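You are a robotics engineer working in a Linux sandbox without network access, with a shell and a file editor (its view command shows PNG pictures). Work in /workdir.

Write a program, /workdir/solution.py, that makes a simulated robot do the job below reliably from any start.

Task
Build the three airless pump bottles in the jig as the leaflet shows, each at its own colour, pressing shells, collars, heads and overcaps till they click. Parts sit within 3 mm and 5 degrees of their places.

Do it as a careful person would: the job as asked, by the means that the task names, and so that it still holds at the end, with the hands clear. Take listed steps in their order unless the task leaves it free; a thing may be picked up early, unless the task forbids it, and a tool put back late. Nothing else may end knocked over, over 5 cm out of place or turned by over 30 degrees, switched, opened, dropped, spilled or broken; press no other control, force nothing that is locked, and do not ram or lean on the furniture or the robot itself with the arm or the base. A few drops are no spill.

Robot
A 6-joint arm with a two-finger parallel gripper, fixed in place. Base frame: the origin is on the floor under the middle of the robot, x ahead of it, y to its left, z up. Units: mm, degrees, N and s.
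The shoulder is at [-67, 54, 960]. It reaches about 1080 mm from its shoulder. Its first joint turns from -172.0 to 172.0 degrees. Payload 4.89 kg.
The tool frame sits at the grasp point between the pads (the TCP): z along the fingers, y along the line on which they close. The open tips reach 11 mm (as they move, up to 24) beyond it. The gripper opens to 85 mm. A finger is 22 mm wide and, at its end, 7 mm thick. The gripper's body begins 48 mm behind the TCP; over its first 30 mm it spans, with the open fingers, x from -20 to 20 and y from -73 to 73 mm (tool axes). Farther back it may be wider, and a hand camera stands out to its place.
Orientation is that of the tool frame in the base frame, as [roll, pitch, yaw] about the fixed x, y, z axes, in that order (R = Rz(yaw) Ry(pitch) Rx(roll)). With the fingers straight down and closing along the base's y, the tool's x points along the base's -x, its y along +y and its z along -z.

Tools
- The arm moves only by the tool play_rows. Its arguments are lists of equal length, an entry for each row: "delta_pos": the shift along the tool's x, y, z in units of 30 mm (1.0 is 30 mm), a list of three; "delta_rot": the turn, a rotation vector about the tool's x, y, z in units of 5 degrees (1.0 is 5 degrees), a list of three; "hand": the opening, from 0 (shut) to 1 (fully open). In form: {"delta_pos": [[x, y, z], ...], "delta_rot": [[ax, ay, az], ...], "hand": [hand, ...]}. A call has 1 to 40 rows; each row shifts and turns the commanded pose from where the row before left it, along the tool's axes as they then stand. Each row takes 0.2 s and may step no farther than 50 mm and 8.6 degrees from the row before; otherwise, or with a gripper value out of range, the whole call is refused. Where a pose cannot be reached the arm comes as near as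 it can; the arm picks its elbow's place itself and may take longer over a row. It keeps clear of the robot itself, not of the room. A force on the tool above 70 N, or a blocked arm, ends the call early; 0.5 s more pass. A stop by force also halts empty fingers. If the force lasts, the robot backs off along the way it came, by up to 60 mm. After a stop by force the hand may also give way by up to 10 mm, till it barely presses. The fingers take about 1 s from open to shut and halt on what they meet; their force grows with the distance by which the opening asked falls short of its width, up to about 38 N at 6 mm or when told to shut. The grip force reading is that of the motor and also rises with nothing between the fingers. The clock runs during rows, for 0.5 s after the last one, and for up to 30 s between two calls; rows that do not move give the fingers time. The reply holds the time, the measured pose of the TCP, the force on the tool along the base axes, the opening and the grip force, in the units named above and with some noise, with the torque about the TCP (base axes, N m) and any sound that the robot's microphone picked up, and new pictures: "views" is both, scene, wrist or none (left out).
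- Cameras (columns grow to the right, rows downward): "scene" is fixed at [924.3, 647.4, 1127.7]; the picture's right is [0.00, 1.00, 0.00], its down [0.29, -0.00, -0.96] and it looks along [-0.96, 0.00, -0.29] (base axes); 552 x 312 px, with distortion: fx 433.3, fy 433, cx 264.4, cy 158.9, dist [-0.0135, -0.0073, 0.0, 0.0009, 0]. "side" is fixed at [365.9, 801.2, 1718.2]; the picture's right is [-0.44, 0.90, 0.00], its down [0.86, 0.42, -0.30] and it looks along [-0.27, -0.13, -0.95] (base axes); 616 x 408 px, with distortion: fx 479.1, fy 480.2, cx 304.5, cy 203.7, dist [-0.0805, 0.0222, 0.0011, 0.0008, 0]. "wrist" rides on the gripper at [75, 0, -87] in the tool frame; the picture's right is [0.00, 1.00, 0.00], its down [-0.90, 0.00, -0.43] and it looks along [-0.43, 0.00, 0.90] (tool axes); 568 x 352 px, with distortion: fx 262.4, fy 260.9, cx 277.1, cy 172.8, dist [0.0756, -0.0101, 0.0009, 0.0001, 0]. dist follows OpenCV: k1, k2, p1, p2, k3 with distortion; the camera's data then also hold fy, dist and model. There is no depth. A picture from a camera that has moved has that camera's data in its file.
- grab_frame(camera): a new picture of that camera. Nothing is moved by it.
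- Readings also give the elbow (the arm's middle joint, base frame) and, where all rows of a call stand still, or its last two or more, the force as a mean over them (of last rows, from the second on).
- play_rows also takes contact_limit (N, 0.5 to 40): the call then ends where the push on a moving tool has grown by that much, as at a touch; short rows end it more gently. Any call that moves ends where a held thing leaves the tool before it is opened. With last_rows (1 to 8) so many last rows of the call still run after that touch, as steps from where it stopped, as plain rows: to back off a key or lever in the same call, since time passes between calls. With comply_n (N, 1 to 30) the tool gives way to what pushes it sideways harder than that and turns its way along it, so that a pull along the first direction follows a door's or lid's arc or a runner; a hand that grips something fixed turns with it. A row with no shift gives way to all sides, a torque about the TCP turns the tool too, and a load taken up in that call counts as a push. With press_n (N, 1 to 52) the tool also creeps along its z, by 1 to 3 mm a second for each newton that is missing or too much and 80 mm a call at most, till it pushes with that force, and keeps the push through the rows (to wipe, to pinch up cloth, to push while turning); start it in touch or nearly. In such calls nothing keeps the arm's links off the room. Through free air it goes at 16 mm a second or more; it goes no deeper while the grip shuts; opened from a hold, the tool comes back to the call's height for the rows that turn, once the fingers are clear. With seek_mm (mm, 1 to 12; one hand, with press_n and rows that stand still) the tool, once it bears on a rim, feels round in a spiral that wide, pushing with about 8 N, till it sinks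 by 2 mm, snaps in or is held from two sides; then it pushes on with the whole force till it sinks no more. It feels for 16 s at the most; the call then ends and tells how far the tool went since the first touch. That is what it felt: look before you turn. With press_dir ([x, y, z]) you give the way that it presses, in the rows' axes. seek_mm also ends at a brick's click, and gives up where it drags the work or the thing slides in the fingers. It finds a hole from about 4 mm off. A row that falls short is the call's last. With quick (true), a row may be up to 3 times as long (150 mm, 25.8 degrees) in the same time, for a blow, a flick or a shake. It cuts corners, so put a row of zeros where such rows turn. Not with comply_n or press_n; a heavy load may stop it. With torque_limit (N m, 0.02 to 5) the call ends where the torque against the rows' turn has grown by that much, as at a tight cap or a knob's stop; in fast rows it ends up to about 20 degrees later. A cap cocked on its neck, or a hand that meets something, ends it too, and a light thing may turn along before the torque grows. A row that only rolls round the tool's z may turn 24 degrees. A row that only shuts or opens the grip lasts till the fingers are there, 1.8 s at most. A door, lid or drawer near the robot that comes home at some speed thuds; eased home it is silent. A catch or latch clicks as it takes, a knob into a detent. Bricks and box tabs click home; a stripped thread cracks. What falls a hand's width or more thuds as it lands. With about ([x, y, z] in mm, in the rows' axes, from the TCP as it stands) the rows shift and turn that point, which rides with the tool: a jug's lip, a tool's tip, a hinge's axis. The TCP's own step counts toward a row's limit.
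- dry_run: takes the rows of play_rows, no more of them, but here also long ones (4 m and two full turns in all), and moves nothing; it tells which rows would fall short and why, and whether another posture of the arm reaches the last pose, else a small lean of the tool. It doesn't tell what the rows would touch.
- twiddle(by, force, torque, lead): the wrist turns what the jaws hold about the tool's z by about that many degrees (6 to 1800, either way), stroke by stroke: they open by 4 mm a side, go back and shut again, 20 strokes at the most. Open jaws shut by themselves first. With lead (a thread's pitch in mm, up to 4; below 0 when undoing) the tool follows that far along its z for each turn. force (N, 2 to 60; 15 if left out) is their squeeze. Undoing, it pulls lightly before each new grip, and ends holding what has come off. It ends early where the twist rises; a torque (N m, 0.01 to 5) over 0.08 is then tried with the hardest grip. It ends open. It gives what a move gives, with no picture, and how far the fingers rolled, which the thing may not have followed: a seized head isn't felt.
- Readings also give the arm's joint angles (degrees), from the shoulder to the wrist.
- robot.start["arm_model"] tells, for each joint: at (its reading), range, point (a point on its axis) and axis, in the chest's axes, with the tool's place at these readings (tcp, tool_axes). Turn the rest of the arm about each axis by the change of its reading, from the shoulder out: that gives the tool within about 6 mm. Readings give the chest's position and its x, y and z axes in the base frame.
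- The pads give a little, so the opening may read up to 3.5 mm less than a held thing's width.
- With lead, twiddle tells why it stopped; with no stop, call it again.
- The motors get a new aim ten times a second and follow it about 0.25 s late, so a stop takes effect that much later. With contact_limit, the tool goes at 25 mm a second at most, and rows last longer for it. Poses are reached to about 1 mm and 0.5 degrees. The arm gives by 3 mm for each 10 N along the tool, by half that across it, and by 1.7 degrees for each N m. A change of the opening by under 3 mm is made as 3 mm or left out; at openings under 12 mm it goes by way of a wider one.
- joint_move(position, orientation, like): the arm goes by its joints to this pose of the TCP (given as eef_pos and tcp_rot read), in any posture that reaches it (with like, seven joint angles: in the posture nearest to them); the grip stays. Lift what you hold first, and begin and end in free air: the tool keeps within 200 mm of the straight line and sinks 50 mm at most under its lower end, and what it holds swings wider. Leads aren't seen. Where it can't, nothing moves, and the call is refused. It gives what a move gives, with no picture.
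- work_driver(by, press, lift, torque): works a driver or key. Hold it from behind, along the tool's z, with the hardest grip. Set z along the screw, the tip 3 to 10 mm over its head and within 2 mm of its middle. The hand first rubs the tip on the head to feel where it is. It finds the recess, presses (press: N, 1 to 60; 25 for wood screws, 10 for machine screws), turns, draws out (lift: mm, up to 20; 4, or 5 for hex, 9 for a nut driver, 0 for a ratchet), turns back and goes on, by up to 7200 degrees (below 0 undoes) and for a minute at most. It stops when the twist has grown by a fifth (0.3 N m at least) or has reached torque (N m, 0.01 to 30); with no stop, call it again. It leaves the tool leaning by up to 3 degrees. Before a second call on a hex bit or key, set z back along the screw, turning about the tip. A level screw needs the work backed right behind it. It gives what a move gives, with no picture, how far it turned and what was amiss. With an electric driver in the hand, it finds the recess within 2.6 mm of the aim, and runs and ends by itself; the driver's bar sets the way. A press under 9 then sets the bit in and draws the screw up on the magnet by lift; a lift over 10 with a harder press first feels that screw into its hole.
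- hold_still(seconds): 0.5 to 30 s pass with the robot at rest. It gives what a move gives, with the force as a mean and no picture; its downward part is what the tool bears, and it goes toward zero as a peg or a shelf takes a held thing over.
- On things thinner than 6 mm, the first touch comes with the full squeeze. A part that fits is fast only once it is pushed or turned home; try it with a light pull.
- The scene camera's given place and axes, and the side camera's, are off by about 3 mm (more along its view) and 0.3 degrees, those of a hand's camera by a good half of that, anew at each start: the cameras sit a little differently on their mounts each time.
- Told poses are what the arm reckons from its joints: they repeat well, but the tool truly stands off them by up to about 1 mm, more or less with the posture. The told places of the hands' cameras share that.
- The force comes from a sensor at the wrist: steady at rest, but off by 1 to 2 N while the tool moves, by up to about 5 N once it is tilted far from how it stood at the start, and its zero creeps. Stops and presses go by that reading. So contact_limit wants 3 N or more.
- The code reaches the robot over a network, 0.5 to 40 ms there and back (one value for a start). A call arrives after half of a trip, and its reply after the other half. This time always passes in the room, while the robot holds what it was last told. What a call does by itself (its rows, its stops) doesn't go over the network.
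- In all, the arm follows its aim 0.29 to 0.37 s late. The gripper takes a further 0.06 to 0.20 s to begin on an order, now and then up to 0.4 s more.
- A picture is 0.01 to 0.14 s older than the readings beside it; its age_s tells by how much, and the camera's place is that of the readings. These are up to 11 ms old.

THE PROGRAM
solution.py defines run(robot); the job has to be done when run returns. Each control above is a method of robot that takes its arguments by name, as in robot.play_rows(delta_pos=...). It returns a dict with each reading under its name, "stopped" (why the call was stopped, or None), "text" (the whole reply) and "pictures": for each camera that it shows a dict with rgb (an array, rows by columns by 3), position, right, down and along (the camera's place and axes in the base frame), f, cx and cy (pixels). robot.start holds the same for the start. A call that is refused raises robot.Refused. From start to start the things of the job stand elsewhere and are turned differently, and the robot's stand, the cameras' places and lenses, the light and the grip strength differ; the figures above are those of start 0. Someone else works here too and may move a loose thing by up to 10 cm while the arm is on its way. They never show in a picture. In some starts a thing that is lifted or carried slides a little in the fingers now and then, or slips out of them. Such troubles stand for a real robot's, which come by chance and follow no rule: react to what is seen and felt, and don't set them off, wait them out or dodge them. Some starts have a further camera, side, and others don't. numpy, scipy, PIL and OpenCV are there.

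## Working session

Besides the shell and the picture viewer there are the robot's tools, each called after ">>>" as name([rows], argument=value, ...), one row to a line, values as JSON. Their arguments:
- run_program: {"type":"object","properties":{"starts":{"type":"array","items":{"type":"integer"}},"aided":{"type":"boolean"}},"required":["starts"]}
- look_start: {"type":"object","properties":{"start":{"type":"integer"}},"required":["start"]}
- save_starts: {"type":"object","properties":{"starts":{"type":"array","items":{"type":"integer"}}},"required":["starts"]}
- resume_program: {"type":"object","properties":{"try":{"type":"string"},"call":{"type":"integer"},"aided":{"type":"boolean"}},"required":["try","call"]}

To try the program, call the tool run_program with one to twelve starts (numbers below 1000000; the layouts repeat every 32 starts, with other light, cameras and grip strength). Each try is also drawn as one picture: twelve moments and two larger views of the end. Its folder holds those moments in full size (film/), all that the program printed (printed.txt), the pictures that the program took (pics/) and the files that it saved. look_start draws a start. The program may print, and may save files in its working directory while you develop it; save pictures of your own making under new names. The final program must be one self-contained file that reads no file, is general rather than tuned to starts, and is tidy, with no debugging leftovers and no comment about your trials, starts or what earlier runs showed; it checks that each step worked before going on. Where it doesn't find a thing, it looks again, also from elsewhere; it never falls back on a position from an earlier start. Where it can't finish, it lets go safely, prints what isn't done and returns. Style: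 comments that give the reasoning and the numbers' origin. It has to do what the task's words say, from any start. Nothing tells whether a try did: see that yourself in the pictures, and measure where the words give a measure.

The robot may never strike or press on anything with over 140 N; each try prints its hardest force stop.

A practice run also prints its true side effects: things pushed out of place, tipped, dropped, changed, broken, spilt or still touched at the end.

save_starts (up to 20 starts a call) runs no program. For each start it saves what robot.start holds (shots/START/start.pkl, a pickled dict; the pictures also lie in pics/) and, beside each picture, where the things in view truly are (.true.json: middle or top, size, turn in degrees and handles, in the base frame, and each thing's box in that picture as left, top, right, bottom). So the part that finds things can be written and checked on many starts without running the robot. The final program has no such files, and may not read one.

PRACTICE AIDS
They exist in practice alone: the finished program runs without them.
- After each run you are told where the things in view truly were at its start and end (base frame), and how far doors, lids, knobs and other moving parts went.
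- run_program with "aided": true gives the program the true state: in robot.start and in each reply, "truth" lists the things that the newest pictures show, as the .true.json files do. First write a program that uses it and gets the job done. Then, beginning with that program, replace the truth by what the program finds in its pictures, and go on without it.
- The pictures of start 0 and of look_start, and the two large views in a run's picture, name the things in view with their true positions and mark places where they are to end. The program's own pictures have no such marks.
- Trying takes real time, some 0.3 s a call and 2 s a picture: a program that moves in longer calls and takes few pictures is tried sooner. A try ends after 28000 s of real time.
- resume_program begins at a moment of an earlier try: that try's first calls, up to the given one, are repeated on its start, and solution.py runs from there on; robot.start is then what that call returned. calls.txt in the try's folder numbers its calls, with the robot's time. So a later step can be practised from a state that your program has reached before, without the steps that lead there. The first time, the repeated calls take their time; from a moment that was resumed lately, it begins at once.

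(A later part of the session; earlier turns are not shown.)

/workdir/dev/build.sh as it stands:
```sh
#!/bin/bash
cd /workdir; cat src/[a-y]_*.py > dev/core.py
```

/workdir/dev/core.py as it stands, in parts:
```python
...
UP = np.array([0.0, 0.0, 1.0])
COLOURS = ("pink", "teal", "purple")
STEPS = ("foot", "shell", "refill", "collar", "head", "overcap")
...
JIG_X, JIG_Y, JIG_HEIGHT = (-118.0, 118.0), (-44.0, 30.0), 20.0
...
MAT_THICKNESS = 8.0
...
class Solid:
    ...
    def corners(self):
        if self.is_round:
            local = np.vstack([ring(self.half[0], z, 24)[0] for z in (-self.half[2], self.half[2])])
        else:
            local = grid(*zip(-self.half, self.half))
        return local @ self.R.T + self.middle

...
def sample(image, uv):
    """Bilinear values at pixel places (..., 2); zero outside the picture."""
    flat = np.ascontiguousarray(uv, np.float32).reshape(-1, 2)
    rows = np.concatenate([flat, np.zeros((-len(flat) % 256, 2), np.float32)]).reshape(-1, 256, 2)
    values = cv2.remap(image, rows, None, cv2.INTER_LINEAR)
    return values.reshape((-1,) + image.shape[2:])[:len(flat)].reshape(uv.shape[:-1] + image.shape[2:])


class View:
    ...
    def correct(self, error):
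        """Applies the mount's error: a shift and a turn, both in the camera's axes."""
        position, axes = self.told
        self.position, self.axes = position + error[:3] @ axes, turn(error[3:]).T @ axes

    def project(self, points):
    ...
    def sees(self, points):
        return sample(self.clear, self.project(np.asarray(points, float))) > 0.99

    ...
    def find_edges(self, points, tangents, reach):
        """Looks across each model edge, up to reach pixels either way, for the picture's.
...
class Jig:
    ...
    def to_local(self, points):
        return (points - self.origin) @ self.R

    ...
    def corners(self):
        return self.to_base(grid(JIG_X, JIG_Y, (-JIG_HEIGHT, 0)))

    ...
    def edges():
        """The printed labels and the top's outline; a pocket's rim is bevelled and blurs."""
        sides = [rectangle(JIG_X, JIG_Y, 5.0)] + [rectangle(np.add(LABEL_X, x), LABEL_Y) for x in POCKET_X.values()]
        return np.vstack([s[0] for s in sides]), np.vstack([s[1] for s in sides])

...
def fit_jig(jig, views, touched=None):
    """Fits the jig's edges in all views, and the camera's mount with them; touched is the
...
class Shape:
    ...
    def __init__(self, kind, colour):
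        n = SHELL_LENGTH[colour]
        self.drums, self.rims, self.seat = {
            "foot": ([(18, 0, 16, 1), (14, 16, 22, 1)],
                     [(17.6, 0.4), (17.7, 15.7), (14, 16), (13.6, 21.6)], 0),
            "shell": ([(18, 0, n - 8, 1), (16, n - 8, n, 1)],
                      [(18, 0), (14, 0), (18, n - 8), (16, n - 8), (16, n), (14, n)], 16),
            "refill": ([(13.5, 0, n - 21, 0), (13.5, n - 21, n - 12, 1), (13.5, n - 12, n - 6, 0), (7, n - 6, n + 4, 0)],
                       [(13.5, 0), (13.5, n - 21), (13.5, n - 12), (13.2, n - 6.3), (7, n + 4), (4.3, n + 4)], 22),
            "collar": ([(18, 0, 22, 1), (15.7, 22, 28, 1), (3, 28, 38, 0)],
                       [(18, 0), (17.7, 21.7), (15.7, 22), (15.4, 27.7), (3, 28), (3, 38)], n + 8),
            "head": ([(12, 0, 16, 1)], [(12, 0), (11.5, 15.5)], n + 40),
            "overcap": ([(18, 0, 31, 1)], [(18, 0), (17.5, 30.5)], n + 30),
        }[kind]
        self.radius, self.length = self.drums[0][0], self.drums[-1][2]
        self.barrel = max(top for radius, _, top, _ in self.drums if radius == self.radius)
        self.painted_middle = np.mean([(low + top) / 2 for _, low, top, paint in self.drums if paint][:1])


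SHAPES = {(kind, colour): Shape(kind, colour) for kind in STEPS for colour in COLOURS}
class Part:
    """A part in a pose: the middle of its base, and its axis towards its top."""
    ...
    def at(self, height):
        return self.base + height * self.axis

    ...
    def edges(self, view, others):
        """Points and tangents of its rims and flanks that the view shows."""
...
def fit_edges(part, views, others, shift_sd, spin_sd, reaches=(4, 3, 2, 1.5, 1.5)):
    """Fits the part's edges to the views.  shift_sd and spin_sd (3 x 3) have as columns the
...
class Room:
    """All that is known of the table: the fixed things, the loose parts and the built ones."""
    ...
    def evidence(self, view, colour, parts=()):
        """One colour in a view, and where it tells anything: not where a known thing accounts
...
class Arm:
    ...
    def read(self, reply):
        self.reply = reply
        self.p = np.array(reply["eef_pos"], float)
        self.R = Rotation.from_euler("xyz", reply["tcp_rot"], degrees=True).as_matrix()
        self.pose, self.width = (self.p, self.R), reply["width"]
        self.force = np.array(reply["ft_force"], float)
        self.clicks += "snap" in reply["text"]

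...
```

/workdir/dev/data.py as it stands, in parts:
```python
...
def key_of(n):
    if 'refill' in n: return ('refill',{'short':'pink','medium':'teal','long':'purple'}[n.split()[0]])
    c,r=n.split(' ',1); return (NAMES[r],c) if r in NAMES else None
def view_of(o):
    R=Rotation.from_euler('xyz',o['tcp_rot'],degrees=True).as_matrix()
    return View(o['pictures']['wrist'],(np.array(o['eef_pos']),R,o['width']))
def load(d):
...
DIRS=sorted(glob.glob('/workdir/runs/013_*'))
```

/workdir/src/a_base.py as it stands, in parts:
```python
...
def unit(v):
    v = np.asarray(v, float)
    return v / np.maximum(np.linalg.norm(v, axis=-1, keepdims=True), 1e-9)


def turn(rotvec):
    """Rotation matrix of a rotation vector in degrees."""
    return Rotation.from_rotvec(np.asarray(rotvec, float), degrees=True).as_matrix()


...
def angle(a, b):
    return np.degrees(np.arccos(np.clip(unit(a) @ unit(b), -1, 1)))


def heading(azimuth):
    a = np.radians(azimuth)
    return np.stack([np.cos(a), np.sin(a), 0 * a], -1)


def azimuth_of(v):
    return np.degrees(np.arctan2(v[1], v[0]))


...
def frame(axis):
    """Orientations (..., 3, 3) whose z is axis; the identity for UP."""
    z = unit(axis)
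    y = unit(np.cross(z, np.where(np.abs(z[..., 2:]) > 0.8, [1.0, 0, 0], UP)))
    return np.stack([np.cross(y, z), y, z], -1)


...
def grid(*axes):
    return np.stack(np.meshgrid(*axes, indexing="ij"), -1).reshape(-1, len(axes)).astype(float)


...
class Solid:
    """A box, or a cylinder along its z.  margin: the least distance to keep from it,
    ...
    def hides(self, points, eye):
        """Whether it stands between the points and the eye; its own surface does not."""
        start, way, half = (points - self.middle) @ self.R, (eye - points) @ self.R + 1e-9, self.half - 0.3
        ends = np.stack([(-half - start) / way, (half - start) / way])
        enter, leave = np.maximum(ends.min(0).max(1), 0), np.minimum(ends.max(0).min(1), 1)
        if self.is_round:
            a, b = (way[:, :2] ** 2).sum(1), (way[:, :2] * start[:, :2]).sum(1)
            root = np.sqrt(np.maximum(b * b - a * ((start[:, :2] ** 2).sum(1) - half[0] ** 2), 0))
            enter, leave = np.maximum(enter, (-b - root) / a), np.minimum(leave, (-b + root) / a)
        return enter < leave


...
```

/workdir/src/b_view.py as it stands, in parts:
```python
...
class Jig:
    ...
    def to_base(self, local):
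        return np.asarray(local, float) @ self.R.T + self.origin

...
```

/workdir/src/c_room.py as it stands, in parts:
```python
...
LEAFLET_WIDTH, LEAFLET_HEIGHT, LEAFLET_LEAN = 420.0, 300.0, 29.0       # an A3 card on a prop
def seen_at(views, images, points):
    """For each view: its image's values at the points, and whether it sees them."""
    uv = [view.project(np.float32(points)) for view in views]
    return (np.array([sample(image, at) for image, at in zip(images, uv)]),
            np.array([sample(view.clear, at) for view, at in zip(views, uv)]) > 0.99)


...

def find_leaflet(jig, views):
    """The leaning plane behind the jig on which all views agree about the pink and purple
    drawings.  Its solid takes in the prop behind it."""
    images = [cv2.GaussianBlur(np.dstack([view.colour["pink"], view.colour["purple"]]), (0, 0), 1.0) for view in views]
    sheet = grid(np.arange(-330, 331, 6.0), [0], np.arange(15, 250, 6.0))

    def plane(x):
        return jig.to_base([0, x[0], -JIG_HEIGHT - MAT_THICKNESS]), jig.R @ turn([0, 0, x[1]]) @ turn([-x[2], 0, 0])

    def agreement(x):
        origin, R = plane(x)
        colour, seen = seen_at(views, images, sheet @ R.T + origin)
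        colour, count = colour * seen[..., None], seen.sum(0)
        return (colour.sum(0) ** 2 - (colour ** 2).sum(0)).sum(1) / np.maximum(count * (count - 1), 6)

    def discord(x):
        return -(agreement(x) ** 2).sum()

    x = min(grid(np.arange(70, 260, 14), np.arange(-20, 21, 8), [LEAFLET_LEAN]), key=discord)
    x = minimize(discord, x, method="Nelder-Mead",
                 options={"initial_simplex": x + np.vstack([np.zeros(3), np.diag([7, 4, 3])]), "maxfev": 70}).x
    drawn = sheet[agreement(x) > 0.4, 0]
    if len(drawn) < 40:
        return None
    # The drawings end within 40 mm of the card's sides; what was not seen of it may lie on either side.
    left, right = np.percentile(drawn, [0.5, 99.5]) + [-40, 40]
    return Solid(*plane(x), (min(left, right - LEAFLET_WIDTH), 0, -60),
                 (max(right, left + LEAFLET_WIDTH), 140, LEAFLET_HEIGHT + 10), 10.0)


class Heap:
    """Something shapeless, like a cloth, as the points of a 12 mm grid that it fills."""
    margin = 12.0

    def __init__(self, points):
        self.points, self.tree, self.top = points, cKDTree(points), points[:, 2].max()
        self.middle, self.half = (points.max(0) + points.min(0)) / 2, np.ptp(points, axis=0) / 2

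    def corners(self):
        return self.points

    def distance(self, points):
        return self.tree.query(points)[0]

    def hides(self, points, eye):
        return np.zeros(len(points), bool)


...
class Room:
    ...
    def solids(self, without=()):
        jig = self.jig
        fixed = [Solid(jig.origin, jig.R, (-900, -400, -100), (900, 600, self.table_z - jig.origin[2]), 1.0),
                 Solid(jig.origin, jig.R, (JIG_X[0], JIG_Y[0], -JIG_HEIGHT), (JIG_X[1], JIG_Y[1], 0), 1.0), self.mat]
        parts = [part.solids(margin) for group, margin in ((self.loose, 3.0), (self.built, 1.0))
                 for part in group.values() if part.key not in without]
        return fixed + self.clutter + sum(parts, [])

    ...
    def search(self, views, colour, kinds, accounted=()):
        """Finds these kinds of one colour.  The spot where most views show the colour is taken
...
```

View /workdir/v/a.png

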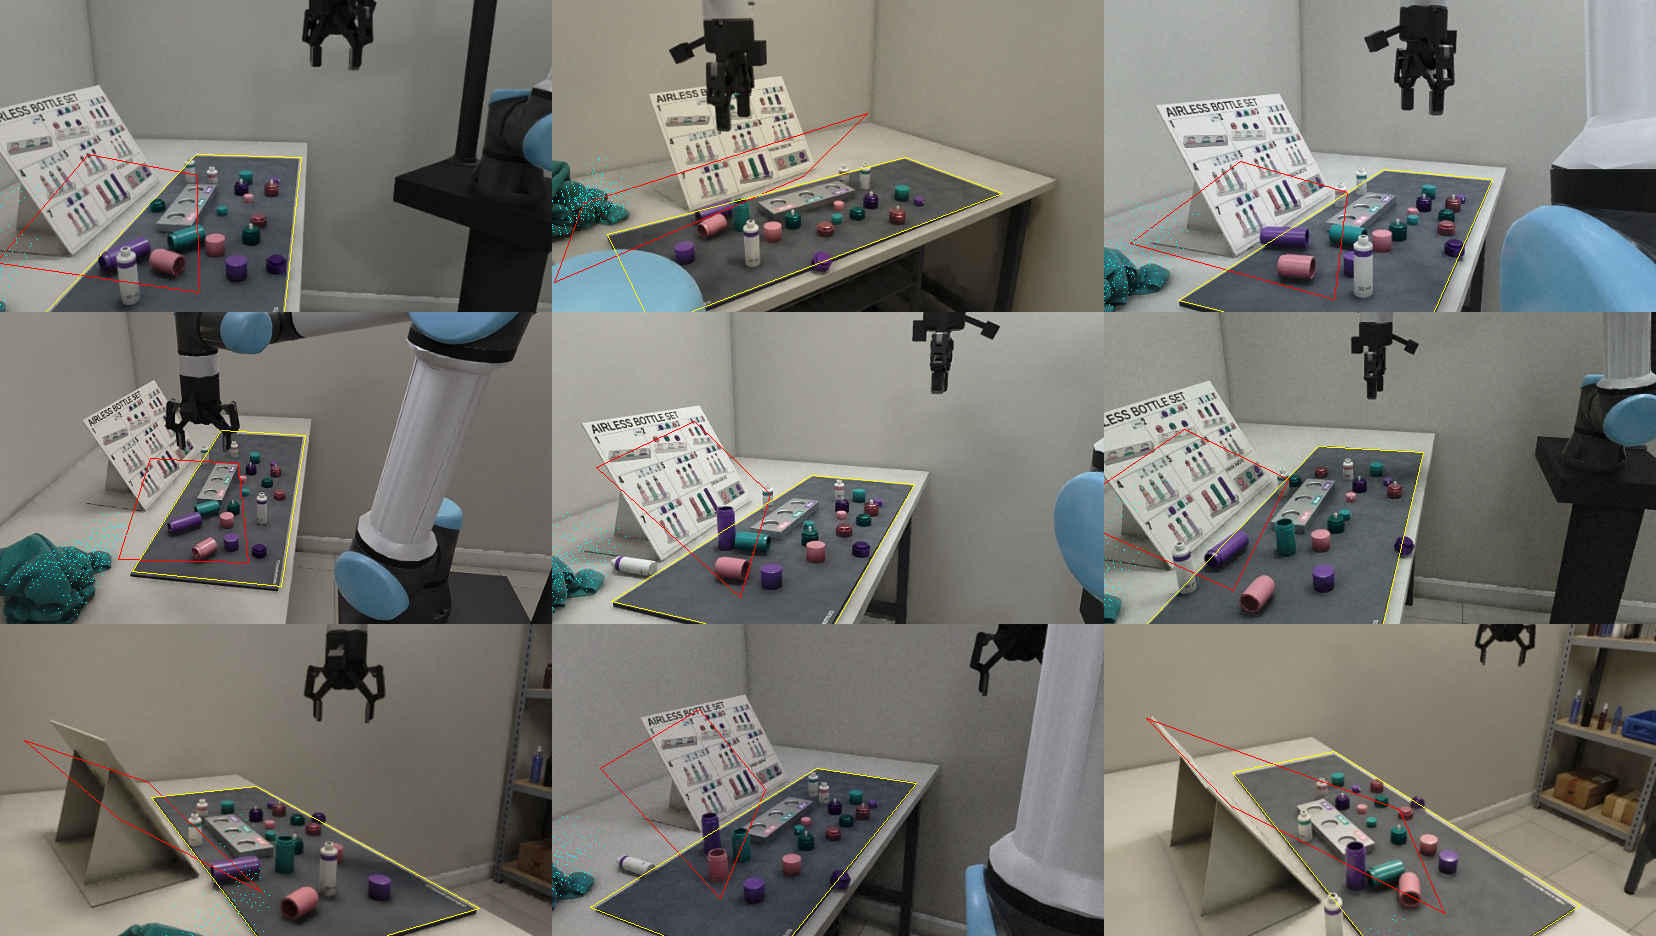

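```bash
cd /workdir; python3 - <<'E'
s=open('/workdir/src/c_room.py').read()
a=s.index("def find_leaflet"); b=s.index("class Heap")
s=s[:a]+'''def find_leaflet(jig, views):
    """The leaning plane behind the jig on which all views agree about the print: what is
    darker than the white round it.  Its solid takes in the prop behind it."""
    images = []
    for view in views:
        paper = cv2.morphologyEx(view.light, cv2.MORPH_CLOSE, np.ones((21, 21)))
        images.append(cv2.GaussianBlur((1 - view.light / (paper + 1)) * (paper > 0.6 * np.percentile(paper, 95)), (0, 0), 1.2))
    us, vs = np.arange(-340, 341, 5.0), np.arange(20, LEAFLET_HEIGHT, 5.0)
    sheet = grid(us, [0], vs)

    def plane(x):
        return (jig.to_base([0, x[0], -JIG_HEIGHT - MAT_THICKNESS]),
                jig.R @ turn([0, 0, x[1]]) @ turn([-LEAFLET_LEAN, 0, 0]))

    def agreement(x):
        origin, R = plane(x)
        ink, seen = seen_at(views, images, sheet @ R.T + origin)
        count = seen.sum(0)
        mean = (ink * seen).sum(0) / np.maximum(count, 1)
        spread = np.sqrt((((ink - mean) * seen) ** 2).sum(0) / np.maximum(count - 1, 1))
        return np.clip(mean - 2 * spread, 0, 0.2) * (count >= 2) * np.minimum(count, 4) / 4

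    x = max(grid(np.arange(84, 240, 12), np.arange(-20, 21, 5)), key=lambda x: agreement(x).sum())
    for step in (0.5, 0.25):
        x = max(x + grid([-12, 0, 12], [-5, 0, 5]) * step, key=lambda x: agreement(x).sum())
    drawn = sheet[agreement(x) > 0.08, 0]
    if len(drawn) < 100:
        return None
    # The print ends within 30 mm of the card's sides; what was not seen of it may lie on either side.
    left, right = np.percentile(drawn, [1, 99]) + [-30, 30]
    print(len(drawn),left,right,x)
    return Solid(*plane(x), (min(left, right - LEAFLET_WIDTH), 0, -60),
                 (max(right, left + LEAFLET_WIDTH), 140, LEAFLET_HEIGHT + 10), 10.0)


'''+s[b:]
open('/workdir/src/c_room.py','w').write(s)
E
bash dev/build.sh; cd dev; python3 t_room.py | cut -c1-120 | grep -v start
```

```text
732 -235.0 200.0 [144.   -2.5]
670 -256.2 170.0 [162.  10.]
678 -291.15 150.0 [135.    2.5]
765 -185.0 250.0 [150.  -5.]
747 -270.0 145.0 [153.    3.8]
551 -295.0 125.0 [141.   -2.5]
698 -130.0 280.0 [144.   12.5]
599 -130.1 300.0 [135.   0.]
668 -181.65 230.0 [123.    3.8]
651 -260.0 175.0 [156.   -7.5]
```

View /workdir/v/a.png

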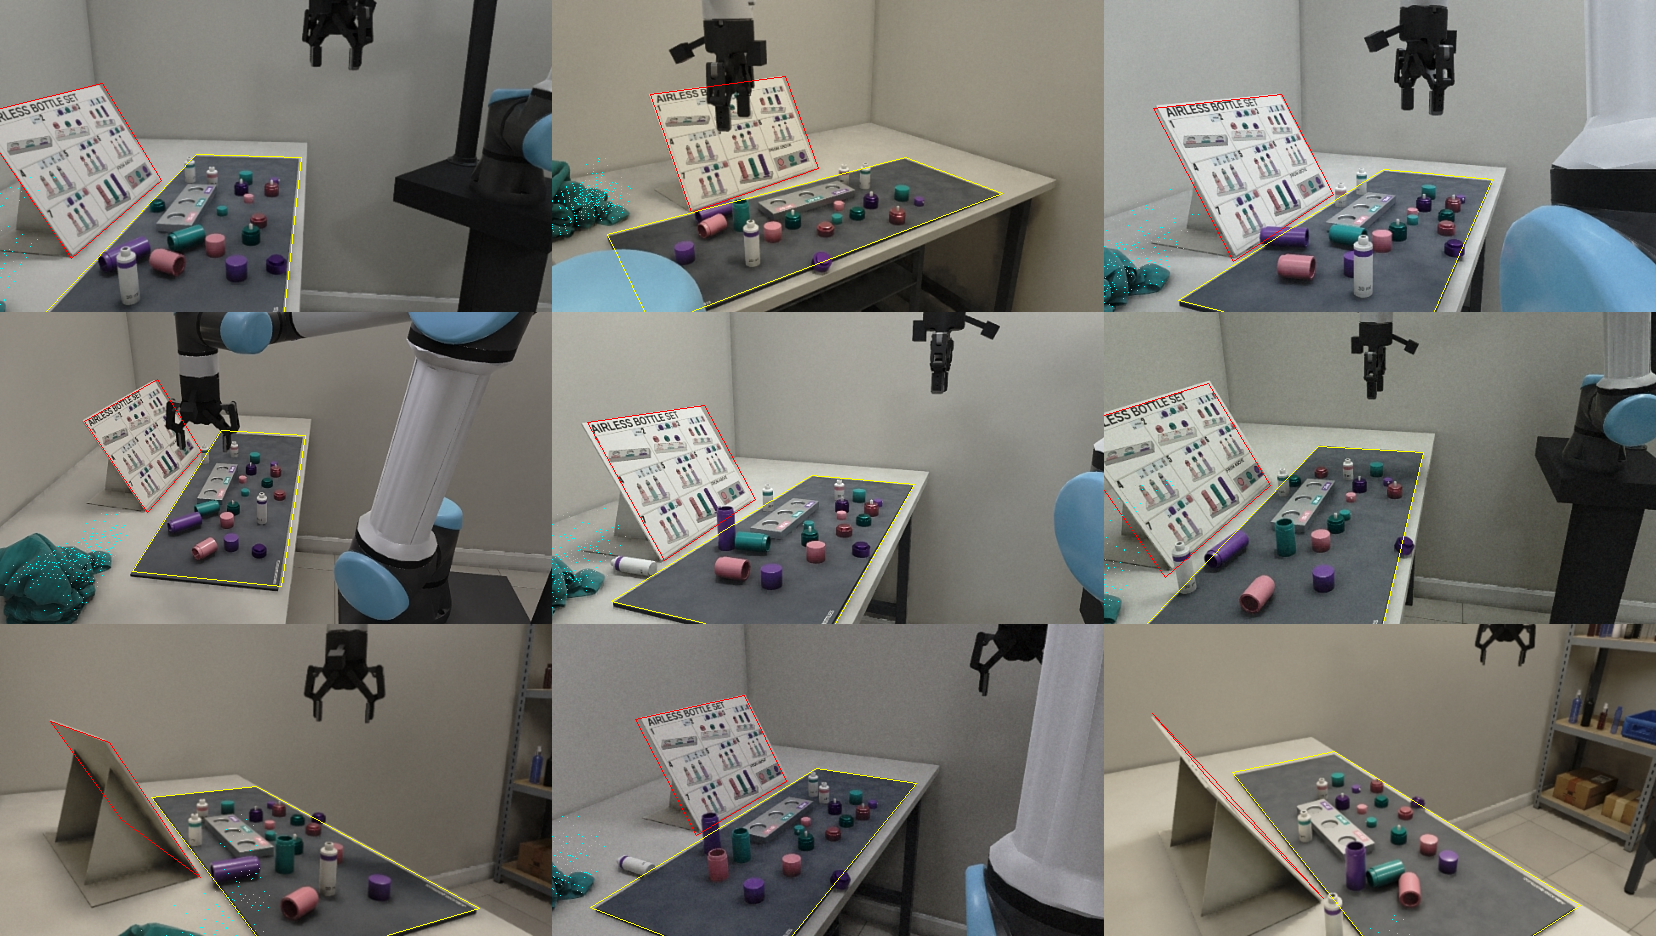

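```bash
cd /workdir; sed -i '/print(len(drawn),left,right,x)/d; s/\[1, 99\]) + \[-30, 30\]/[1, 99]) + [-35, 35]/; s/ends within 30 mm of/ends within 35 mm of/' src/c_room.py; bash dev/build.sh
cat > dev/t_parts.py <<'E'
from data import *
import time
def cmp(p,t):
    c=p.at(p.shape.length/2); return c-t['centre'], angle(p.axis,UP)-t['tilt']
if __name__=='__main__':
  for d in DIRS[int(sys.argv[1])::int(sys.argv[2])]:
    log,views,jig,err,T=load(d); room=pickle.load(open(d+'/room.pkl','rb')); t=time.time()
    for c in COLOURS:
        for p in room.search(views,c,STEPS): room.loose[p.key]=p
    t1=time.time()-t; out=[]; E=[];E2=[];M=[];S=[]
    for k in SHAPES:
        if k not in room.loose: out.append('MISSING %s %s'%k); continue
        p=room.loose[k]; q=fit_edges(p,views,room.solids([k])[3:],np.eye(3)*3,np.eye(3)*6); M.append(q.match); S.append(p.share)
        if k in T:
            e,a=cmp(p,T[k]); e2,a2=cmp(q,T[k]); E.append(np.linalg.norm(e)); E2.append(np.linalg.norm(e2))
            if np.linalg.norm(e)>3.5 or abs(a)>8 or np.linalg.norm(e2)>1.8 or abs(a2)>3 or q.match<.5: out.append('%s %s %.0f share %.2f -> %s %.0f m %.2f'%(p,e,a,p.share,e2,a2,q.match))
        room.loose[k]=q
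    print(d[-7:],'%.0fs %.0fs'%(t1,time.time()-t),'med err %.1f %.1f'%(np.median(E),np.median(E2)),'share',np.round(np.percentile(S,[0,50]),2).tolist(),'match',np.round(np.percentile(M,[0,50]),2).tolist(),*['\n    '+o for o in out],flush=True)
    pickle.dump(room,open(d+'/room2.pkl','wb'))
E
cd dev; export OMP_NUM_THREADS=1 OPENBLAS_NUM_THREADS=1; (python3 t_parts.py 0 2 > /tmp/a.txt 2>&1 &  python3 t_parts.py 1 2 > /tmp/b.txt 2>&1; wait); cat /tmp/a.txt /tmp/b.txt
```

```text
start33 29s 31s med err 1.5 0.9 share [0.81, 0.98] match [0.49, 0.67] 
    pink foot [ 0.4 -0.5 -4. ] 178 share 0.97 -> [ 0.2 -0.5 -5.6] 180 m 0.69 
    teal foot [ 1.1 -0.5  0.7] 13 share 0.98 -> [ 1.  -0.1  1.4] 14 m 0.55 
    purple foot [ 0.8 -0.6 -4.7] 175 share 0.99 -> [ 0.7 -0.6 -5.5] 178 m 0.74 
    purple shell [ 1.   0.3 -0.5] -1 share 0.99 -> [ 0.4 -0.4 -0.5] -3 m 0.49 
    teal refill [ 1.2  2.7 -0.2] 9 share 0.81 -> [ 0.1 -0.7  0.6] 1 m 0.70 
    teal overcap [1.  0.3 2.4] 179 share 1.02 -> [ 0.6 -0.1 -0.5] 179 m 0.79
start36 28s 30s med err 1.9 1.2 share [0.65, 0.93] match [0.08, 0.67] 
    pink foot [ 1.   0.4 -4.3] 176 share 0.71 -> [ 1.   0.1 -5.7] 178 m 0.74 
    teal foot [ 0.9  0.2 -3.6] 179 share 1.02 -> [ 0.9  0.1 -5.4] 180 m 0.70 
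    purple shell [ 9.2 -4.1  0.5] -2 share 0.65 -> [ 4.5 -1.8  0.2] -0 m 0.42 
    purple refill [-55.1 206.4 -27.9] 86 share 1.30 -> [-53.1 208.9 -28.1] 84 m 0.08 
    pink head [ 1.2 -0.1  0. ] 179 share 0.95 -> [ 1.3 -0.4 -0.6] 177 m 0.77 
    pink overcap [0.9 0.8 1.5] 177 share 0.87 -> [ 0.8  0.9 -0. ] 179 m 0.84
start43 32s 34s med err 1.3 0.7 share [0.67, 0.96] match [0.0, 0.7] 
    pink foot [ 0.6  0.4 -4.4] 174 share 0.67 -> [ 0.2 -0.1 -5.3] 179 m 0.80 
    teal foot [ 0.3  0.  -3.3] 176 share 1.02 -> [ 0.2 -0.1 -5.3] 180 m 0.76 
    purple foot [ 0.4  0.1 -3.6] 179 share 0.93 -> [ 0.1 -0.1 -5.3] 180 m 0.80 
    purple refill [  24.5 -268.8    6.8] 3 share 0.74 -> [  24.5 -268.8    6.8] 3 m 0.00 
    teal head [-0.1 -0.1  1.2] 174 share 1.04 -> [ 0.   0.2 -0.9] 175 m 0.63 
    pink overcap [0.  0.2 1.4] 179 share 0.88 -> [-0.1  0.1  0.2] 180 m 0.83
start52 27s 29s med err 1.7 0.8 share [0.35, 0.97] match [0.49, 0.67] 
    pink foot [-0.7 -0.3 -4.1] 175 share 0.82 -> [-0.5 -0.6 -5.6] 179 m 0.71 
    teal foot [ 0.3  0.1 -3.6] 178 share 1.02 -> [ 0.4  0.1 -5.4] 179 m 0.71 
    purple foot [-0.6 -0.4 -4. ] 175 share 1.00 -> [-0.3 -0.5 -5.5] 177 m 0.67 
    purple shell [-1.1  0.7 -0. ] 3 share 0.98 -> [-0.6  0.7 -0.1] -0 m 0.49 
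    teal refill [0.5 1.6 0.5] 5 share 0.35 -> [-0.1  0.5  0.4] 1 m 0.49 
    pink overcap [-0.3 -0.1  1.9] 179 share 0.94 -> [-0.4 -0.2 -0.3] 180 m 0.84 
    teal overcap [-0.  -0.1  1.8] 178 share 1.01 -> [-0.4  0.1 -1. ] 179 m 0.77
start59 30s 32s med err 1.7 1.2 share [0.37, 0.95] match [0.0, 0.7] 
    teal foot [ 0.3 -0.7 -3.1] 180 share 1.01 -> [ 0.3 -0.7 -5. ] 180 m 0.80 
    purple foot [-1.2 -0.1 -2.9] 135 share 0.92 -> [-1.5  0.3 -3.5] 130 m 0.75 
    teal refill [-45.   91.5 -21.4] 91 share 0.37 -> [-45.   91.5 -21.4] 91 m 0.00 
    pink head [-0.5 -1.1 -0. ] 178 share 0.95 -> [-0.4 -1.5 -0.2] 176 m 0.71 
    pink overcap [ 0.1 -0.7  1.7] 178 share 0.85 -> [ 0.3 -0.7  0.6] 180 m 0.82 
    teal overcap [-0.1 -1.1  2.5] 179 share 1.01 -> [-0.3 -1.8  0.6] 178 m 0.80
start34 27s 29s med err 1.7 1.0 share [0.69, 0.95] match [0.53, 0.62] 
    pink foot [-0.6  0.1 -4.2] 178 share 0.69 -> [-0.1 -0.3 -5. ] 180 m 0.68 
    teal foot [ 0.1 -0.4 -3.3] 177 share 0.95 -> [ 0.1 -0.4 -5. ] 180 m 0.72 
    purple foot [-1.9  1.2 -3.7] 135 share 0.88 -> [-2.3  1.2 -4.2] 132 m 0.62 
    teal head [-0.2 -0.9  1.2] 178 share 1.03 -> [-0.4 -0.6 -0.7] 175 m 0.71 
    pink overcap [-0.  -0.7  1.7] 177 share 0.95 -> [ 0.  -0.6  0.1] 179 m 0.87
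start41 29s 32s med err 1.7 1.2 share [0.43, 0.98] match [0.0, 0.58] 
    pink foot [ 0.3 -0.1 -3.7] 176 share 0.81 -> [ 0.2 -0.5 -5.4] 179 m 0.58 
    teal foot [ 0.3 -0.3 -3.4] 178 share 1.01 -> [ 0.2 -0.5 -4.9] 179 m 0.62 
    purple refill [240.2 344.1 -34.2] 87 share 0.43 -> [240.2 344.1 -34.2] 87 m 0.00 
    teal overcap [ 0.5 -0.2  2.5] 179 share 1.02 -> [ 0.2 -0.4 -0.6] 179 m 0.76
start48 30s 32s med err 1.2 0.7 share [0.77, 0.97] match [0.56, 0.7] 
    pink foot [ 0.3 -0.1  0.6] 8 share 0.97 -> [ 0.2 -0.1  1.4] 11 m 0.56 
    teal foot [0.2 0.4 0.8] 10 share 0.94 -> [0.6 0.4 1. ] 12 m 0.56 
    purple foot [ 1.2  0.7 -2.7] 145 share 0.92 -> [ 1.9  0.5 -3.6] 140 m 0.74 
    pink head [-0.1  0.5  0.3] 179 share 0.97 -> [-0.2  0.4 -0.5] 176 m 0.71 
    teal head [0.1 0.6 1.4] 178 share 1.04 -> [-0.1  0.5 -0.7] 175 m 0.65 
    teal overcap [-0.   0.6  2.5] 178 share 1.03 -> [-0.1  0.7  0.2] 179 m 0.83
start57 29s 32s med err 2.3 1.7 share [0.64, 0.94] match [0.33, 0.61] 
    pink foot [ 0.8 -0.4 -3.5] 175 share 0.84 -> [ 0.7 -0.6 -5.2] 178 m 0.62 
    teal foot [ 1.  -0.8 -2.9] 177 share 0.89 -> [ 0.9 -0.8 -5.1] 179 m 0.64 
    purple foot [ 0.9  1.9 -3.7] 143 share 0.89 -> [ 1.   1.1 -3.7] 142 m 0.58 
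    teal shell [ 1.2 -0.5  1. ] 1 share 0.99 -> [ 0.8 -0.3  0.7] 0 m 0.50 
    teal refill [ 2.8 -0.2  0.3] 5 share 0.82 -> [ 1.3 -1.2  1. ] 1 m 0.62 
    purple refill [ 4.7 -1.6  3.4] 7 share 0.64 -> [ 3.1 -1.4  2.5] 7 m 0.33 
    pink head [ 0.7 -0.9  1.2] 1 share 1.07 -> [ 1.1 -1.   1.7] 1 m 0.66 
    teal overcap [ 1.1 -0.8  2.7] 178 share 1.02 -> [ 0.9 -1.3 -0.3] 179 m 0.78
start61 31s 33s med err 2.9 1.9 share [0.69, 0.98] match [0.49, 0.66] 
    pink foot [ 1.3 -0.7 -3.9] 178 share 0.69 -> [ 1.1 -1.  -4.7] 179 m 0.69 
    teal foot [ 1.2 -1.2 -2.9] 177 share 1.01 -> [ 1.2 -1.2 -4.6] 178 m 0.68 
    purple foot [ 1.  -0.9 -3.2] 178 share 0.98 -> [ 1.1 -1.1 -4.4] 180 m 0.76 
    pink shell [ 1.9 -2.   0.9] -2 share 1.02 -> [ 1.4 -1.8  0.4] 1 m 0.57 
    teal shell [ 3.1 -2.   1.3] 4 share 1.02 -> [ 1.6 -0.8  0.4] 0 m 0.61 
    purple shell [ 1.7 -1.9  1.2] 1 share 0.98 -> [ 1.7 -1.2  0.6] -1 m 0.49 
    pink refill [ 2.2 -0.7  0.6] 4 share 0.73 -> [ 1.3 -1.1  1. ] 1 m 0.52 
    teal refill [ 1.6 -1.1  0.8] 2 share 0.90 -> [ 1.  -1.7  1.7] 1 m 0.59 
    pink collar [ 1.  -1.4  2.4] 3 share 0.93 -> [ 0.9 -1.4  0.9] 2 m 0.63 
    purple collar [ 1.2 -1.3  2. ] 2 share 0.93 -> [ 1.3 -1.3  0.4] 1 m 0.59 
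    pink head [ 1.  -1.1  0.4] 176 share 0.99 -> [ 0.9 -1.5  0.1] 178 m 0.76 
    teal head [ 1.3 -0.9  1.7] 178 share 1.07 -> [ 1.2 -1.1 -0.5] 177 m 0.68 
    pink overcap [ 1.1 -0.9  1.9] 177 share 0.90 -> [ 1.2 -1.2  0.4] 180 m 0.91 
    teal overcap [ 0.8 -1.4  3.3] 179 share 1.00 -> [ 0.8 -1.8  0.7] 179 m 0.75
```

```bash
cd /workdir/dev; cat > draw.py <<'E'
from core import *
def crop(view,rgb,parts,others=(),size=None,out=300,bright=1.0):
    c=view.project(parts[0].middle); d=np.linalg.norm(parts[0].middle-view.position)
    size=size or max(parts[0].shape.length+22,58)*view.f[0]/d*1.1; s=out/size
    M=np.array([[s,0,out/2-c[0]*s],[0,s,out/2-c[1]*s]])
    im=cv2.warpAffine(np.ascontiguousarray(rgb[...,::-1]),M,(out,out),flags=cv2.INTER_CUBIC)
    im=(255*(im/255.)**(0.65)).astype(np.uint8)
    for p in parts:
        P,Tn=p.edges(view,list(others))
        if len(P)<3: continue
        uv,n,off,w=view.find_edges(P,Tn,1.5)
        for u,ok in zip(view.project(P)@M[:,:2].T+M[:,2],w*np.exp(-(off/.8)**2)): cv2.circle(im,(int(u[0]*16),int(u[1]*16)),14,(0,255,255) if ok>.4 else (0,0,255),-1,cv2.LINE_AA,4)
    cv2.putText(im,'%s %.2f'%(parts[0],parts[0].match),(3,12),0,.42,(255,255,255),1)
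    return im
def sheet(ims,cols,name='/workdir/v/a.png'):
    ims=list(ims)+[ims[0]*0]*(-len(ims)%cols)
    cv2.imwrite(name,np.vstack([np.hstack(ims[k:k+cols]) for k in range(0,len(ims),cols)]))
E
cat > t_rims.py <<'E'
from data import *
from draw import *
S=pickle.load(open('/workdir/runs/006_start0/shots.pkl','rb')); V=[view_of(o) for _,o in S]
jv=[v for v,(n,_) in zip(V,S) if n=='jig']; jig,err,sh=fit_jig(Jig((37.6,817.7,768),45),jv,768.); print(jig.origin,err,sh)
for v in V: v.correct(err)
T={key_of(t['name']):t for t in pickle.load(open('/workdir/shots/0/start.pkl','rb'))['truth']} if 0 else {key_of(t['name']):t for _,o in S for t in o['truth']}
P={k:Part(*k,[t['centre'][0],t['centre'][1],748],UP) for k,t in T.items() if t['tilt']<5}
ims=[]
for k in [('foot','purple'),('foot','pink'),('foot','teal'),('collar','pink'),('collar','purple'),('head','pink'),('overcap','pink'),('refill','purple')]:
    oth=sum([p.solids() for kk,p in P.items() if kk!=k],[])
    vs=[i for i,v in enumerate(V) if np.linalg.norm(v.position-P[k].middle)<230 and v.sees(P[k].solids()[0].corners()).all()]
    q=fit_edges(P[k],[V[i] for i in vs],oth,np.eye(3)*2,np.eye(3)*3); print(k,len(vs),q.base-P[k].base,angle(q.axis,UP),q.match)
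    vs.sort(key=lambda i:np.linalg.norm(V[i].position-q.middle))
    ims+=[crop(V[i],S[i][1]['pictures']['wrist']['rgb'],[q],oth,out=280) for i in (vs*3)[:3]]
sheet(ims,6)
E
python3 t_rims.py
```

```text
[ 37.2 817.5 768. ] [-0.4  0.7  1.2  0.  -0.1 -0.1] 0.9963636363636363
('foot', 'purple') 4 [-0.5 -0.8  1.1] 0.5117469048300141 0.6010232775560366
('foot', 'pink') 5 [-0.8 -0.4  1. ] 1.6767947721078609 0.6975984773722588
('foot', 'teal') 2 [-0.1 -0.2  0.3] 1.4751745830669247 0.6794336115178381
('collar', 'pink') 3 [ 0.  -0.4  0.3] 1.3340194445820754 0.6903698776329383
('collar', 'purple') 3 [0.3 0.  0.2] 0.4435657446519782 0.579248403608453
('head', 'pink') 4 [-0.4 -0.8  1. ] 0.3388264030418641 0.7926752335468285
('overcap', 'pink') 2 [ 0.2 -0.6  0.5] 0.5117545698464663 0.8355092064027376
('refill', 'purple') 3 [-0.  -0.3  0.2] 0.2321560882106733 0.5415408236817115
```

View /workdir/v/a.png

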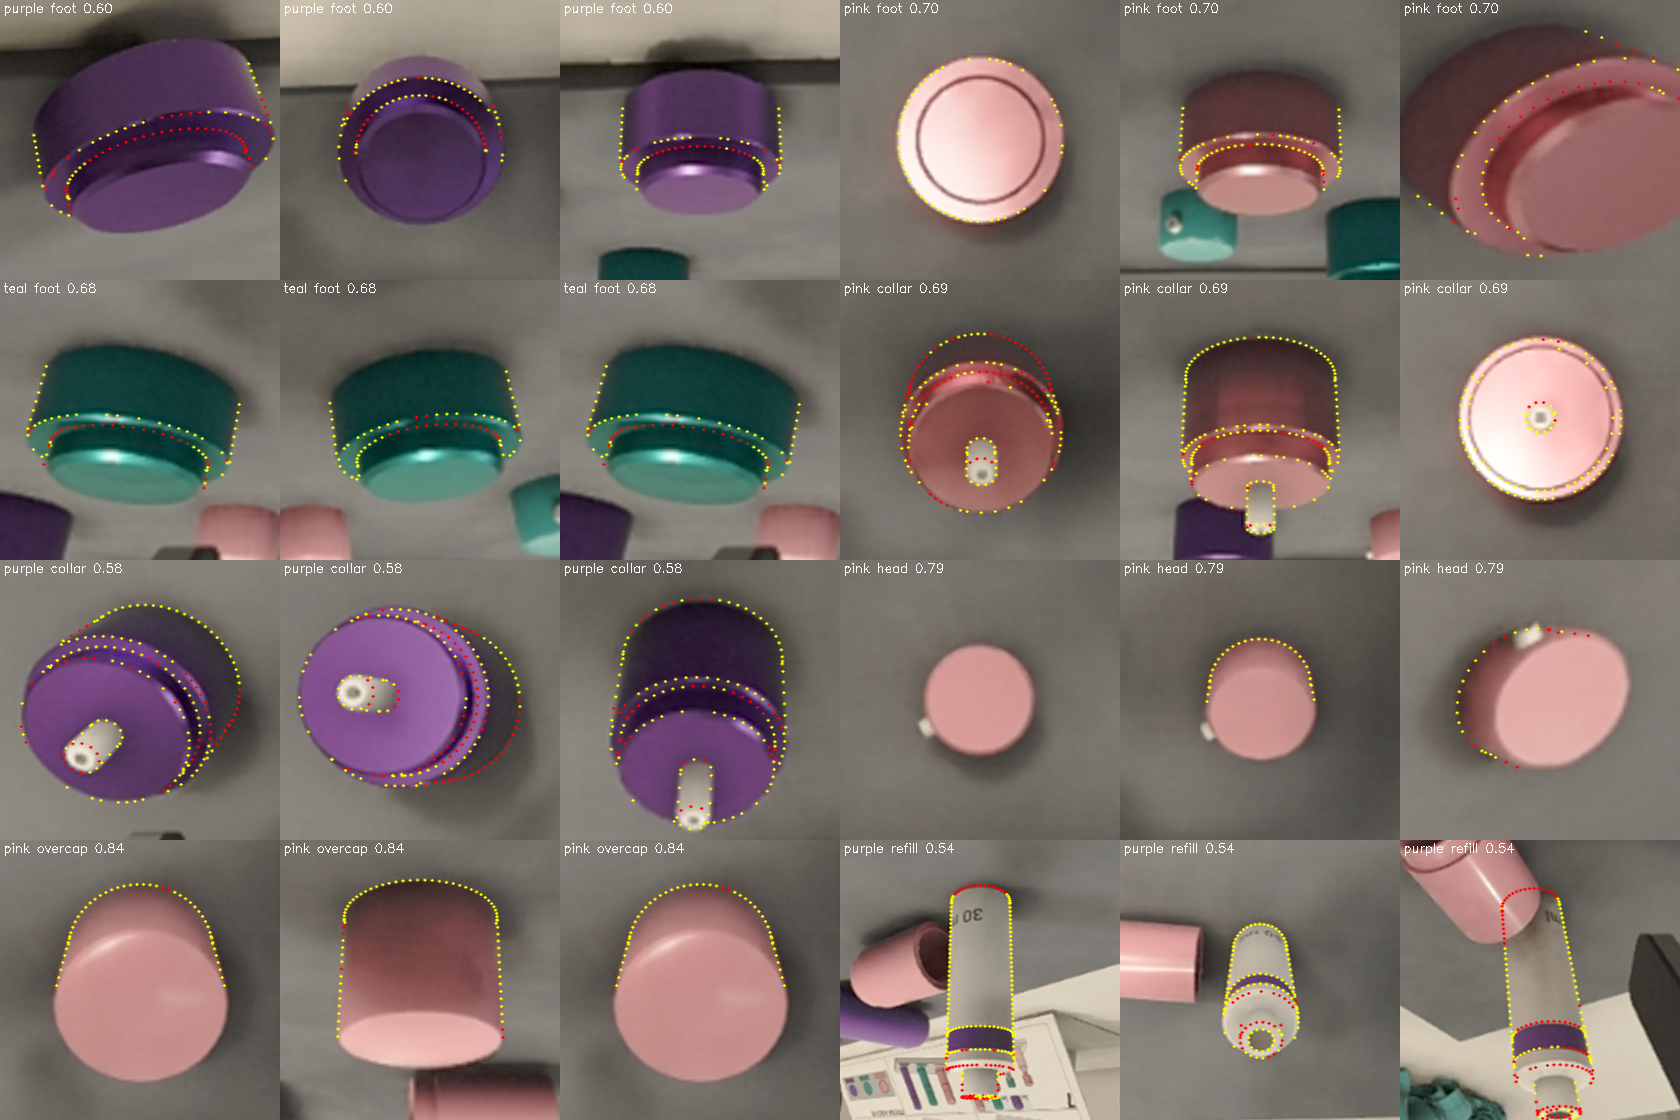

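```bash
cd /workdir; sed -i 's/self.half - 0.3/self.half - 0.8/' src/a_base.py; bash dev/build.sh; cd dev; cat > t_cal.py <<'E'
from data import *
from draw import *
import core,copy
S=pickle.load(open('/workdir/runs/006_start0/shots.pkl','rb')); V=[view_of(o) for _,o in S]
jv=[v for v,(n,_) in zip(V,S) if n=='jig']; jig,err,sh=fit_jig(Jig((37.6,817.7,768),45),jv,768.)
for v in V: v.correct(err)
T={key_of(t['name']):t for _,o in S for t in o['truth']}
P={k:Part(*k,[t['centre'][0],t['centre'][1],748],UP) for k,t in T.items() if t['tilt']<5}
for c,az in (('teal',0),('pink',0),('purple',0)):
    k=('shell',c); t=T[k]; best=[]
    for az in range(0,360,10):
        a=heading(az); p=Part(*k,np.array(t['centre'])*[1,1,0]+[0,0,766]-a*SHAPES[k].length/2,a)
        vs=[v for v in V if np.linalg.norm(v.position-p.middle)<230]
        best.append(fit_edges(p,vs,[],np.diag([2,2,.01]),np.diag([.01,.01,5]),(5,3,2)))
    P[k]=max(best,key=lambda p:p.match); print(k,[round(p.match,2) for p in sorted(best,key=lambda p:-p.match)[:4]],[int(azimuth_of(p.axis)) for p in sorted(best,key=lambda p:-p.match)[:4]])
res={}
for k in P:
    oth=sum([p.solids() for kk,p in P.items() if kk!=k],[])
    vs=[v for v in V if np.linalg.norm(v.position-P[k].middle)<260]
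    if not vs: continue
    q=P[k]=fit_edges(P[k],vs,oth,np.diag([2,2,.01]),np.diag([.01,.01,3]))
    R=frame(q.axis)
    for v in vs:
        pts,tn=q.edges(v,oth)
        if len(pts)<8: continue
        uv,n,off,w=v.find_edges(pts,tn,2.5); L=(pts-q.base)@R; r=np.hypot(L[:,0],L[:,1]); rad=unit(L*[1,1,0])@R.T
        jr=((v.project(pts+.1*rad)-v.project(pts))*n).sum(1)/.1; jz=((v.project(pts+.1*q.axis)-v.project(pts))*n).sum(1)/.1
        flank=np.abs(tn@q.axis)>.9
        for i,(rr,zz) in enumerate(q.shape.rims):
            m=(abs(r-rr)<.01)&(abs(L[:,2]-zz)<.01)&~flank; res.setdefault((k[0],i),[]).append(np.c_[jr[m],jz[m],off[m],w[m]])
        for rr in {d[0] for d in q.shape.drums}:
            m=flank&(abs(r-rr)<.01); res.setdefault((k[0],100+rr),[]).append(np.c_[jr[m],jz[m],off[m],w[m]])
for k in sorted(res):
    A=np.vstack(res[k]); x=np.zeros(2)
    for _ in range(20):
        w=A[:,3]/(1+((A[:,2]-A[:,:2]@x)/.6)**2); x=np.linalg.solve(A[:,:2].T@(A[:,:2]*w[:,None])+np.eye(2),A[:,:2].T@(w*A[:,2]))
    print(k,SHAPES[k[0],'pink'].rims[k[1]] if k[1]<100 else 'flank',len(A),'d',x.round(2).tolist(),'met %.2f'%np.mean(A[:,3]*np.exp(-((A[:,2]-A[:,:2]@x)/.8)**2)))
E
python3 t_cal.py
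```

```text
('shell', 'teal') [np.float64(0.63), np.float64(0.63), np.float64(0.37), np.float64(0.36)] [64, 64, -114, -115]
('shell', 'pink') [np.float64(0.56), np.float64(0.53), np.float64(0.36), np.float64(0.29)] [38, 37, 40, -140]
('shell', 'purple') [np.float64(0.59), np.float64(0.32), np.float64(0.3), np.float64(0.19)] [130, -49, 133, 124]
('collar', 0) (18, 0) 683 d [-0.03, 0.58] met 0.61
('collar', 1) (17.7, 21.7) 889 d [0.15, 0.01] met 0.75
('collar', 2) (15.7, 22) 646 d [-0.32, 0.1] met 0.56
('collar', 3) (15.4, 27.7) 933 d [-0.05, -0.05] met 0.58
('collar', 4) (3, 28) 138 d [0.02, 0.69] met 0.71
('collar', 5) (3, 38) 169 d [-0.18, 0.1] met 0.52
('collar', 103) flank 101 d [0.04, 0.0] met 0.85
('collar', 115.7) flank 68 d [-0.2, 0.0] met 0.65
('collar', 118) flank 272 d [-0.27, 0.0] met 0.58
('foot', 0) (17.6, 0.4) 635 d [0.14, 0.81] met 0.69
('foot', 1) (17.7, 15.7) 1019 d [0.2, 0.4] met 0.77
('foot', 2) (14, 16) 618 d [-0.34, 0.46] met 0.54
('foot', 3) (13.6, 21.6) 907 d [0.15, -0.12] met 0.61
('foot', 114) flank 83 d [-0.32, 0.0] met 0.66
('foot', 118) flank 222 d [-0.19, 0.0] met 0.68
('head', 0) (12, 0) 393 d [-0.07, 0.55] met 0.70
('head', 1) (11.5, 15.5) 600 d [-0.18, 0.82] met 0.68
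('head', 112) flank 148 d [-0.08, -0.0] met 0.72
('overcap', 0) (18, 0) 230 d [-0.03, 0.56] met 0.51
('overcap', 1) (17.5, 30.5) 244 d [0.06, 0.49] met 0.81
('overcap', 118) flank 110 d [-0.11, 0.0] met 0.85
('refill', 0) (13.5, 0) 298 d [0.05, 1.51] met 0.79
('refill', 1) (13.5, 31.0) 296 d [0.05, 0.28] met 0.75
('refill', 2) (13.5, 40.0) 304 d [0.13, 0.08] met 0.69
('refill', 3) (13.2, 45.7) 457 d [0.39, -1.34] met 0.53
('refill', 4) (7, 56.0) 246 d [-0.49, 0.17] met 0.56
('refill', 5) (4.3, 56.0) 151 d [-0.05, 0.19] met 0.77
('refill', 107) flank 54 d [-0.16, -0.0] met 0.41
('refill', 113.5) flank 376 d [0.07, -0.0] met 0.78
('shell', 0) (18, 0) 649 d [-0.07, 0.09] met 0.68
('shell', 1) (14, 0) 372 d [0.84, 0.03] met 0.48
('shell', 2) (18, 44.0) 497 d [0.03, -0.1] met 0.57
('shell', 3) (16, 44.0) 264 d [0.31, 0.21] met 0.59
('shell', 4) (16, 52.0) 550 d [-0.44, 0.06] met 0.62
('shell', 5) (14, 52.0) 351 d [1.01, 0.01] met 0.56
('shell', 116) flank 62 d [0.02, -0.0] met 0.77
('shell', 118) flank 758 d [0.01, -0.0] met 0.85
```

```bash
cd /workdir; python3 - <<'E'
s=open('src/c_parts.py').read()
s=s.replace("[(17.6, 0.4), (17.7, 15.7), (14, 16), (13.6, 21.6)]","[(17.7, 0.8), (17.8, 16), (13.7, 16.3), (13.7, 21.5)]")
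s=s.replace("[(18, 0), (14, 0), (18, n - 8), (16, n - 8), (16, n), (14, n)]","[(17.9, 0.1), (14.8, 0), (18, n - 8), (16.2, n - 7.8), (15.6, n), (14.5, n)]")
s=s.replace("[(13.5, 0), (13.5, n - 21), (13.5, n - 12), (13.2, n - 6.3), (7, n + 4), (4.3, n + 4)]","[(13.5, 1.2), (13.5, n - 21), (13.5, n - 12), (13.5, n - 7.5), (6.6, n + 4), (4.3, n + 4)]")
s=s.replace("[(18, 0), (17.7, 21.7), (15.7, 22), (15.4, 27.7), (3, 28), (3, 38)]","[(17.9, 0.5), (17.8, 21.7), (15.5, 22), (15.4, 27.6), (3, 28.5), (2.8, 38)]")
s=s.replace("[(12, 0), (11.5, 15.5)]","[(11.9, 0.4), (11.4, 16)]").replace("[(18, 0), (17.5, 30.5)]","[(17.9, 0.4), (17.5, 30.8)]")
open('src/c_parts.py','w').write(s)
E
bash dev/build.sh; cd dev; cat > /tmp/t.py <<'E'
import sys; sys.path.insert(0,'/workdir/dev')
from data import *
import core
orig=Room.try_kinds
def tk(self,views,ev,colour,kinds,spot):
    r=orig(self,views,ev,colour,kinds,spot); print('  ',self.jig.to_local(spot),[(p.kind[:3],int(g),round(float(p.share),2)) for p,g in r if g>0]); return r
Room.try_kinds=tk
for s,c in ((36,'purple'),(43,'purple'),(59,'teal'),(41,'purple')):
    d='/workdir/runs/013_start%d'%s
    log,views,jig,err,T=load(d); room=pickle.load(open(d+'/room2.pkl','rb')); print(s,jig.to_local(np.array(T['refill',c]['centre'])))
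    room.search(views,c,['refill'],[p for p in room.loose.values() if p.kind!='refill'])
    p=Part('refill',c,np.array(T['refill',c]['centre'])*[1,1,0]+[0,0,748],UP); b=p.at(p.shape.painted_middle)
    oth=[p for p in room.loose.values() if p.kind!='refill']
    print('   ',[round(float(np.sqrt(np.sqrt(abs(sample(cv2.GaussianBlur(room.evidence(v,c,oth)[0],(0,0),6),v.project(b[None]))[0])))),2) for v in views if v.sees(b[None])[0]])
E
python3 /tmp/t.py
```

```text
36 [-322.6 -133.6   24. ]
   [-320. -136.   40.] [('ref', 72, 0.82)]
   [104. 152.  26.] []
   [-32. 152.  26.] [('ref', 29, 0.31)]
   [ 88. 136.  40.] []
   [-32. 168.  54.] []
    [0.73, 0.1, 0.67, 0.58]
43 [-332.9  156.   -14. ]
   [-336.  192.  -16.] [('ref', 83, 0.83)]
   [-40. 160.  26.] []
   [ 96. 168.  12.] []
   [ 88. 168.  40.] []
   [-32. 176.  40.] [('ref', 90, 0.74)]
    [0.34, 0.0, 0.0, 0.33, 0.14]
59 [-0.4 59.4 14.1]
   [144. 152.  26.] []
   [136. 136.  40.] []
   [ 16. 136.  12.] []
   [160. 144.  12.] [('ref', 30, 0.57)]
   [ 16. 152.  40.] [('ref', 51, 0.37)]
    [0.15, 0.53, 0.07, 0.5, 0.22, 0.44, 0.49, 0.1, 0.1]
41 [-184.2 -168.6   24.1]
   [-184. -168.   26.] [('ref', 61, 0.68)]
   [ 72. 160.  26.] [('ref', 62, 0.43)]
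   [208. 136.  12.] []
   [192. 128.  26.] []
   [ 64. 152.  54.] []
    [0.32, 0.56, 0.53, 0.57]
```

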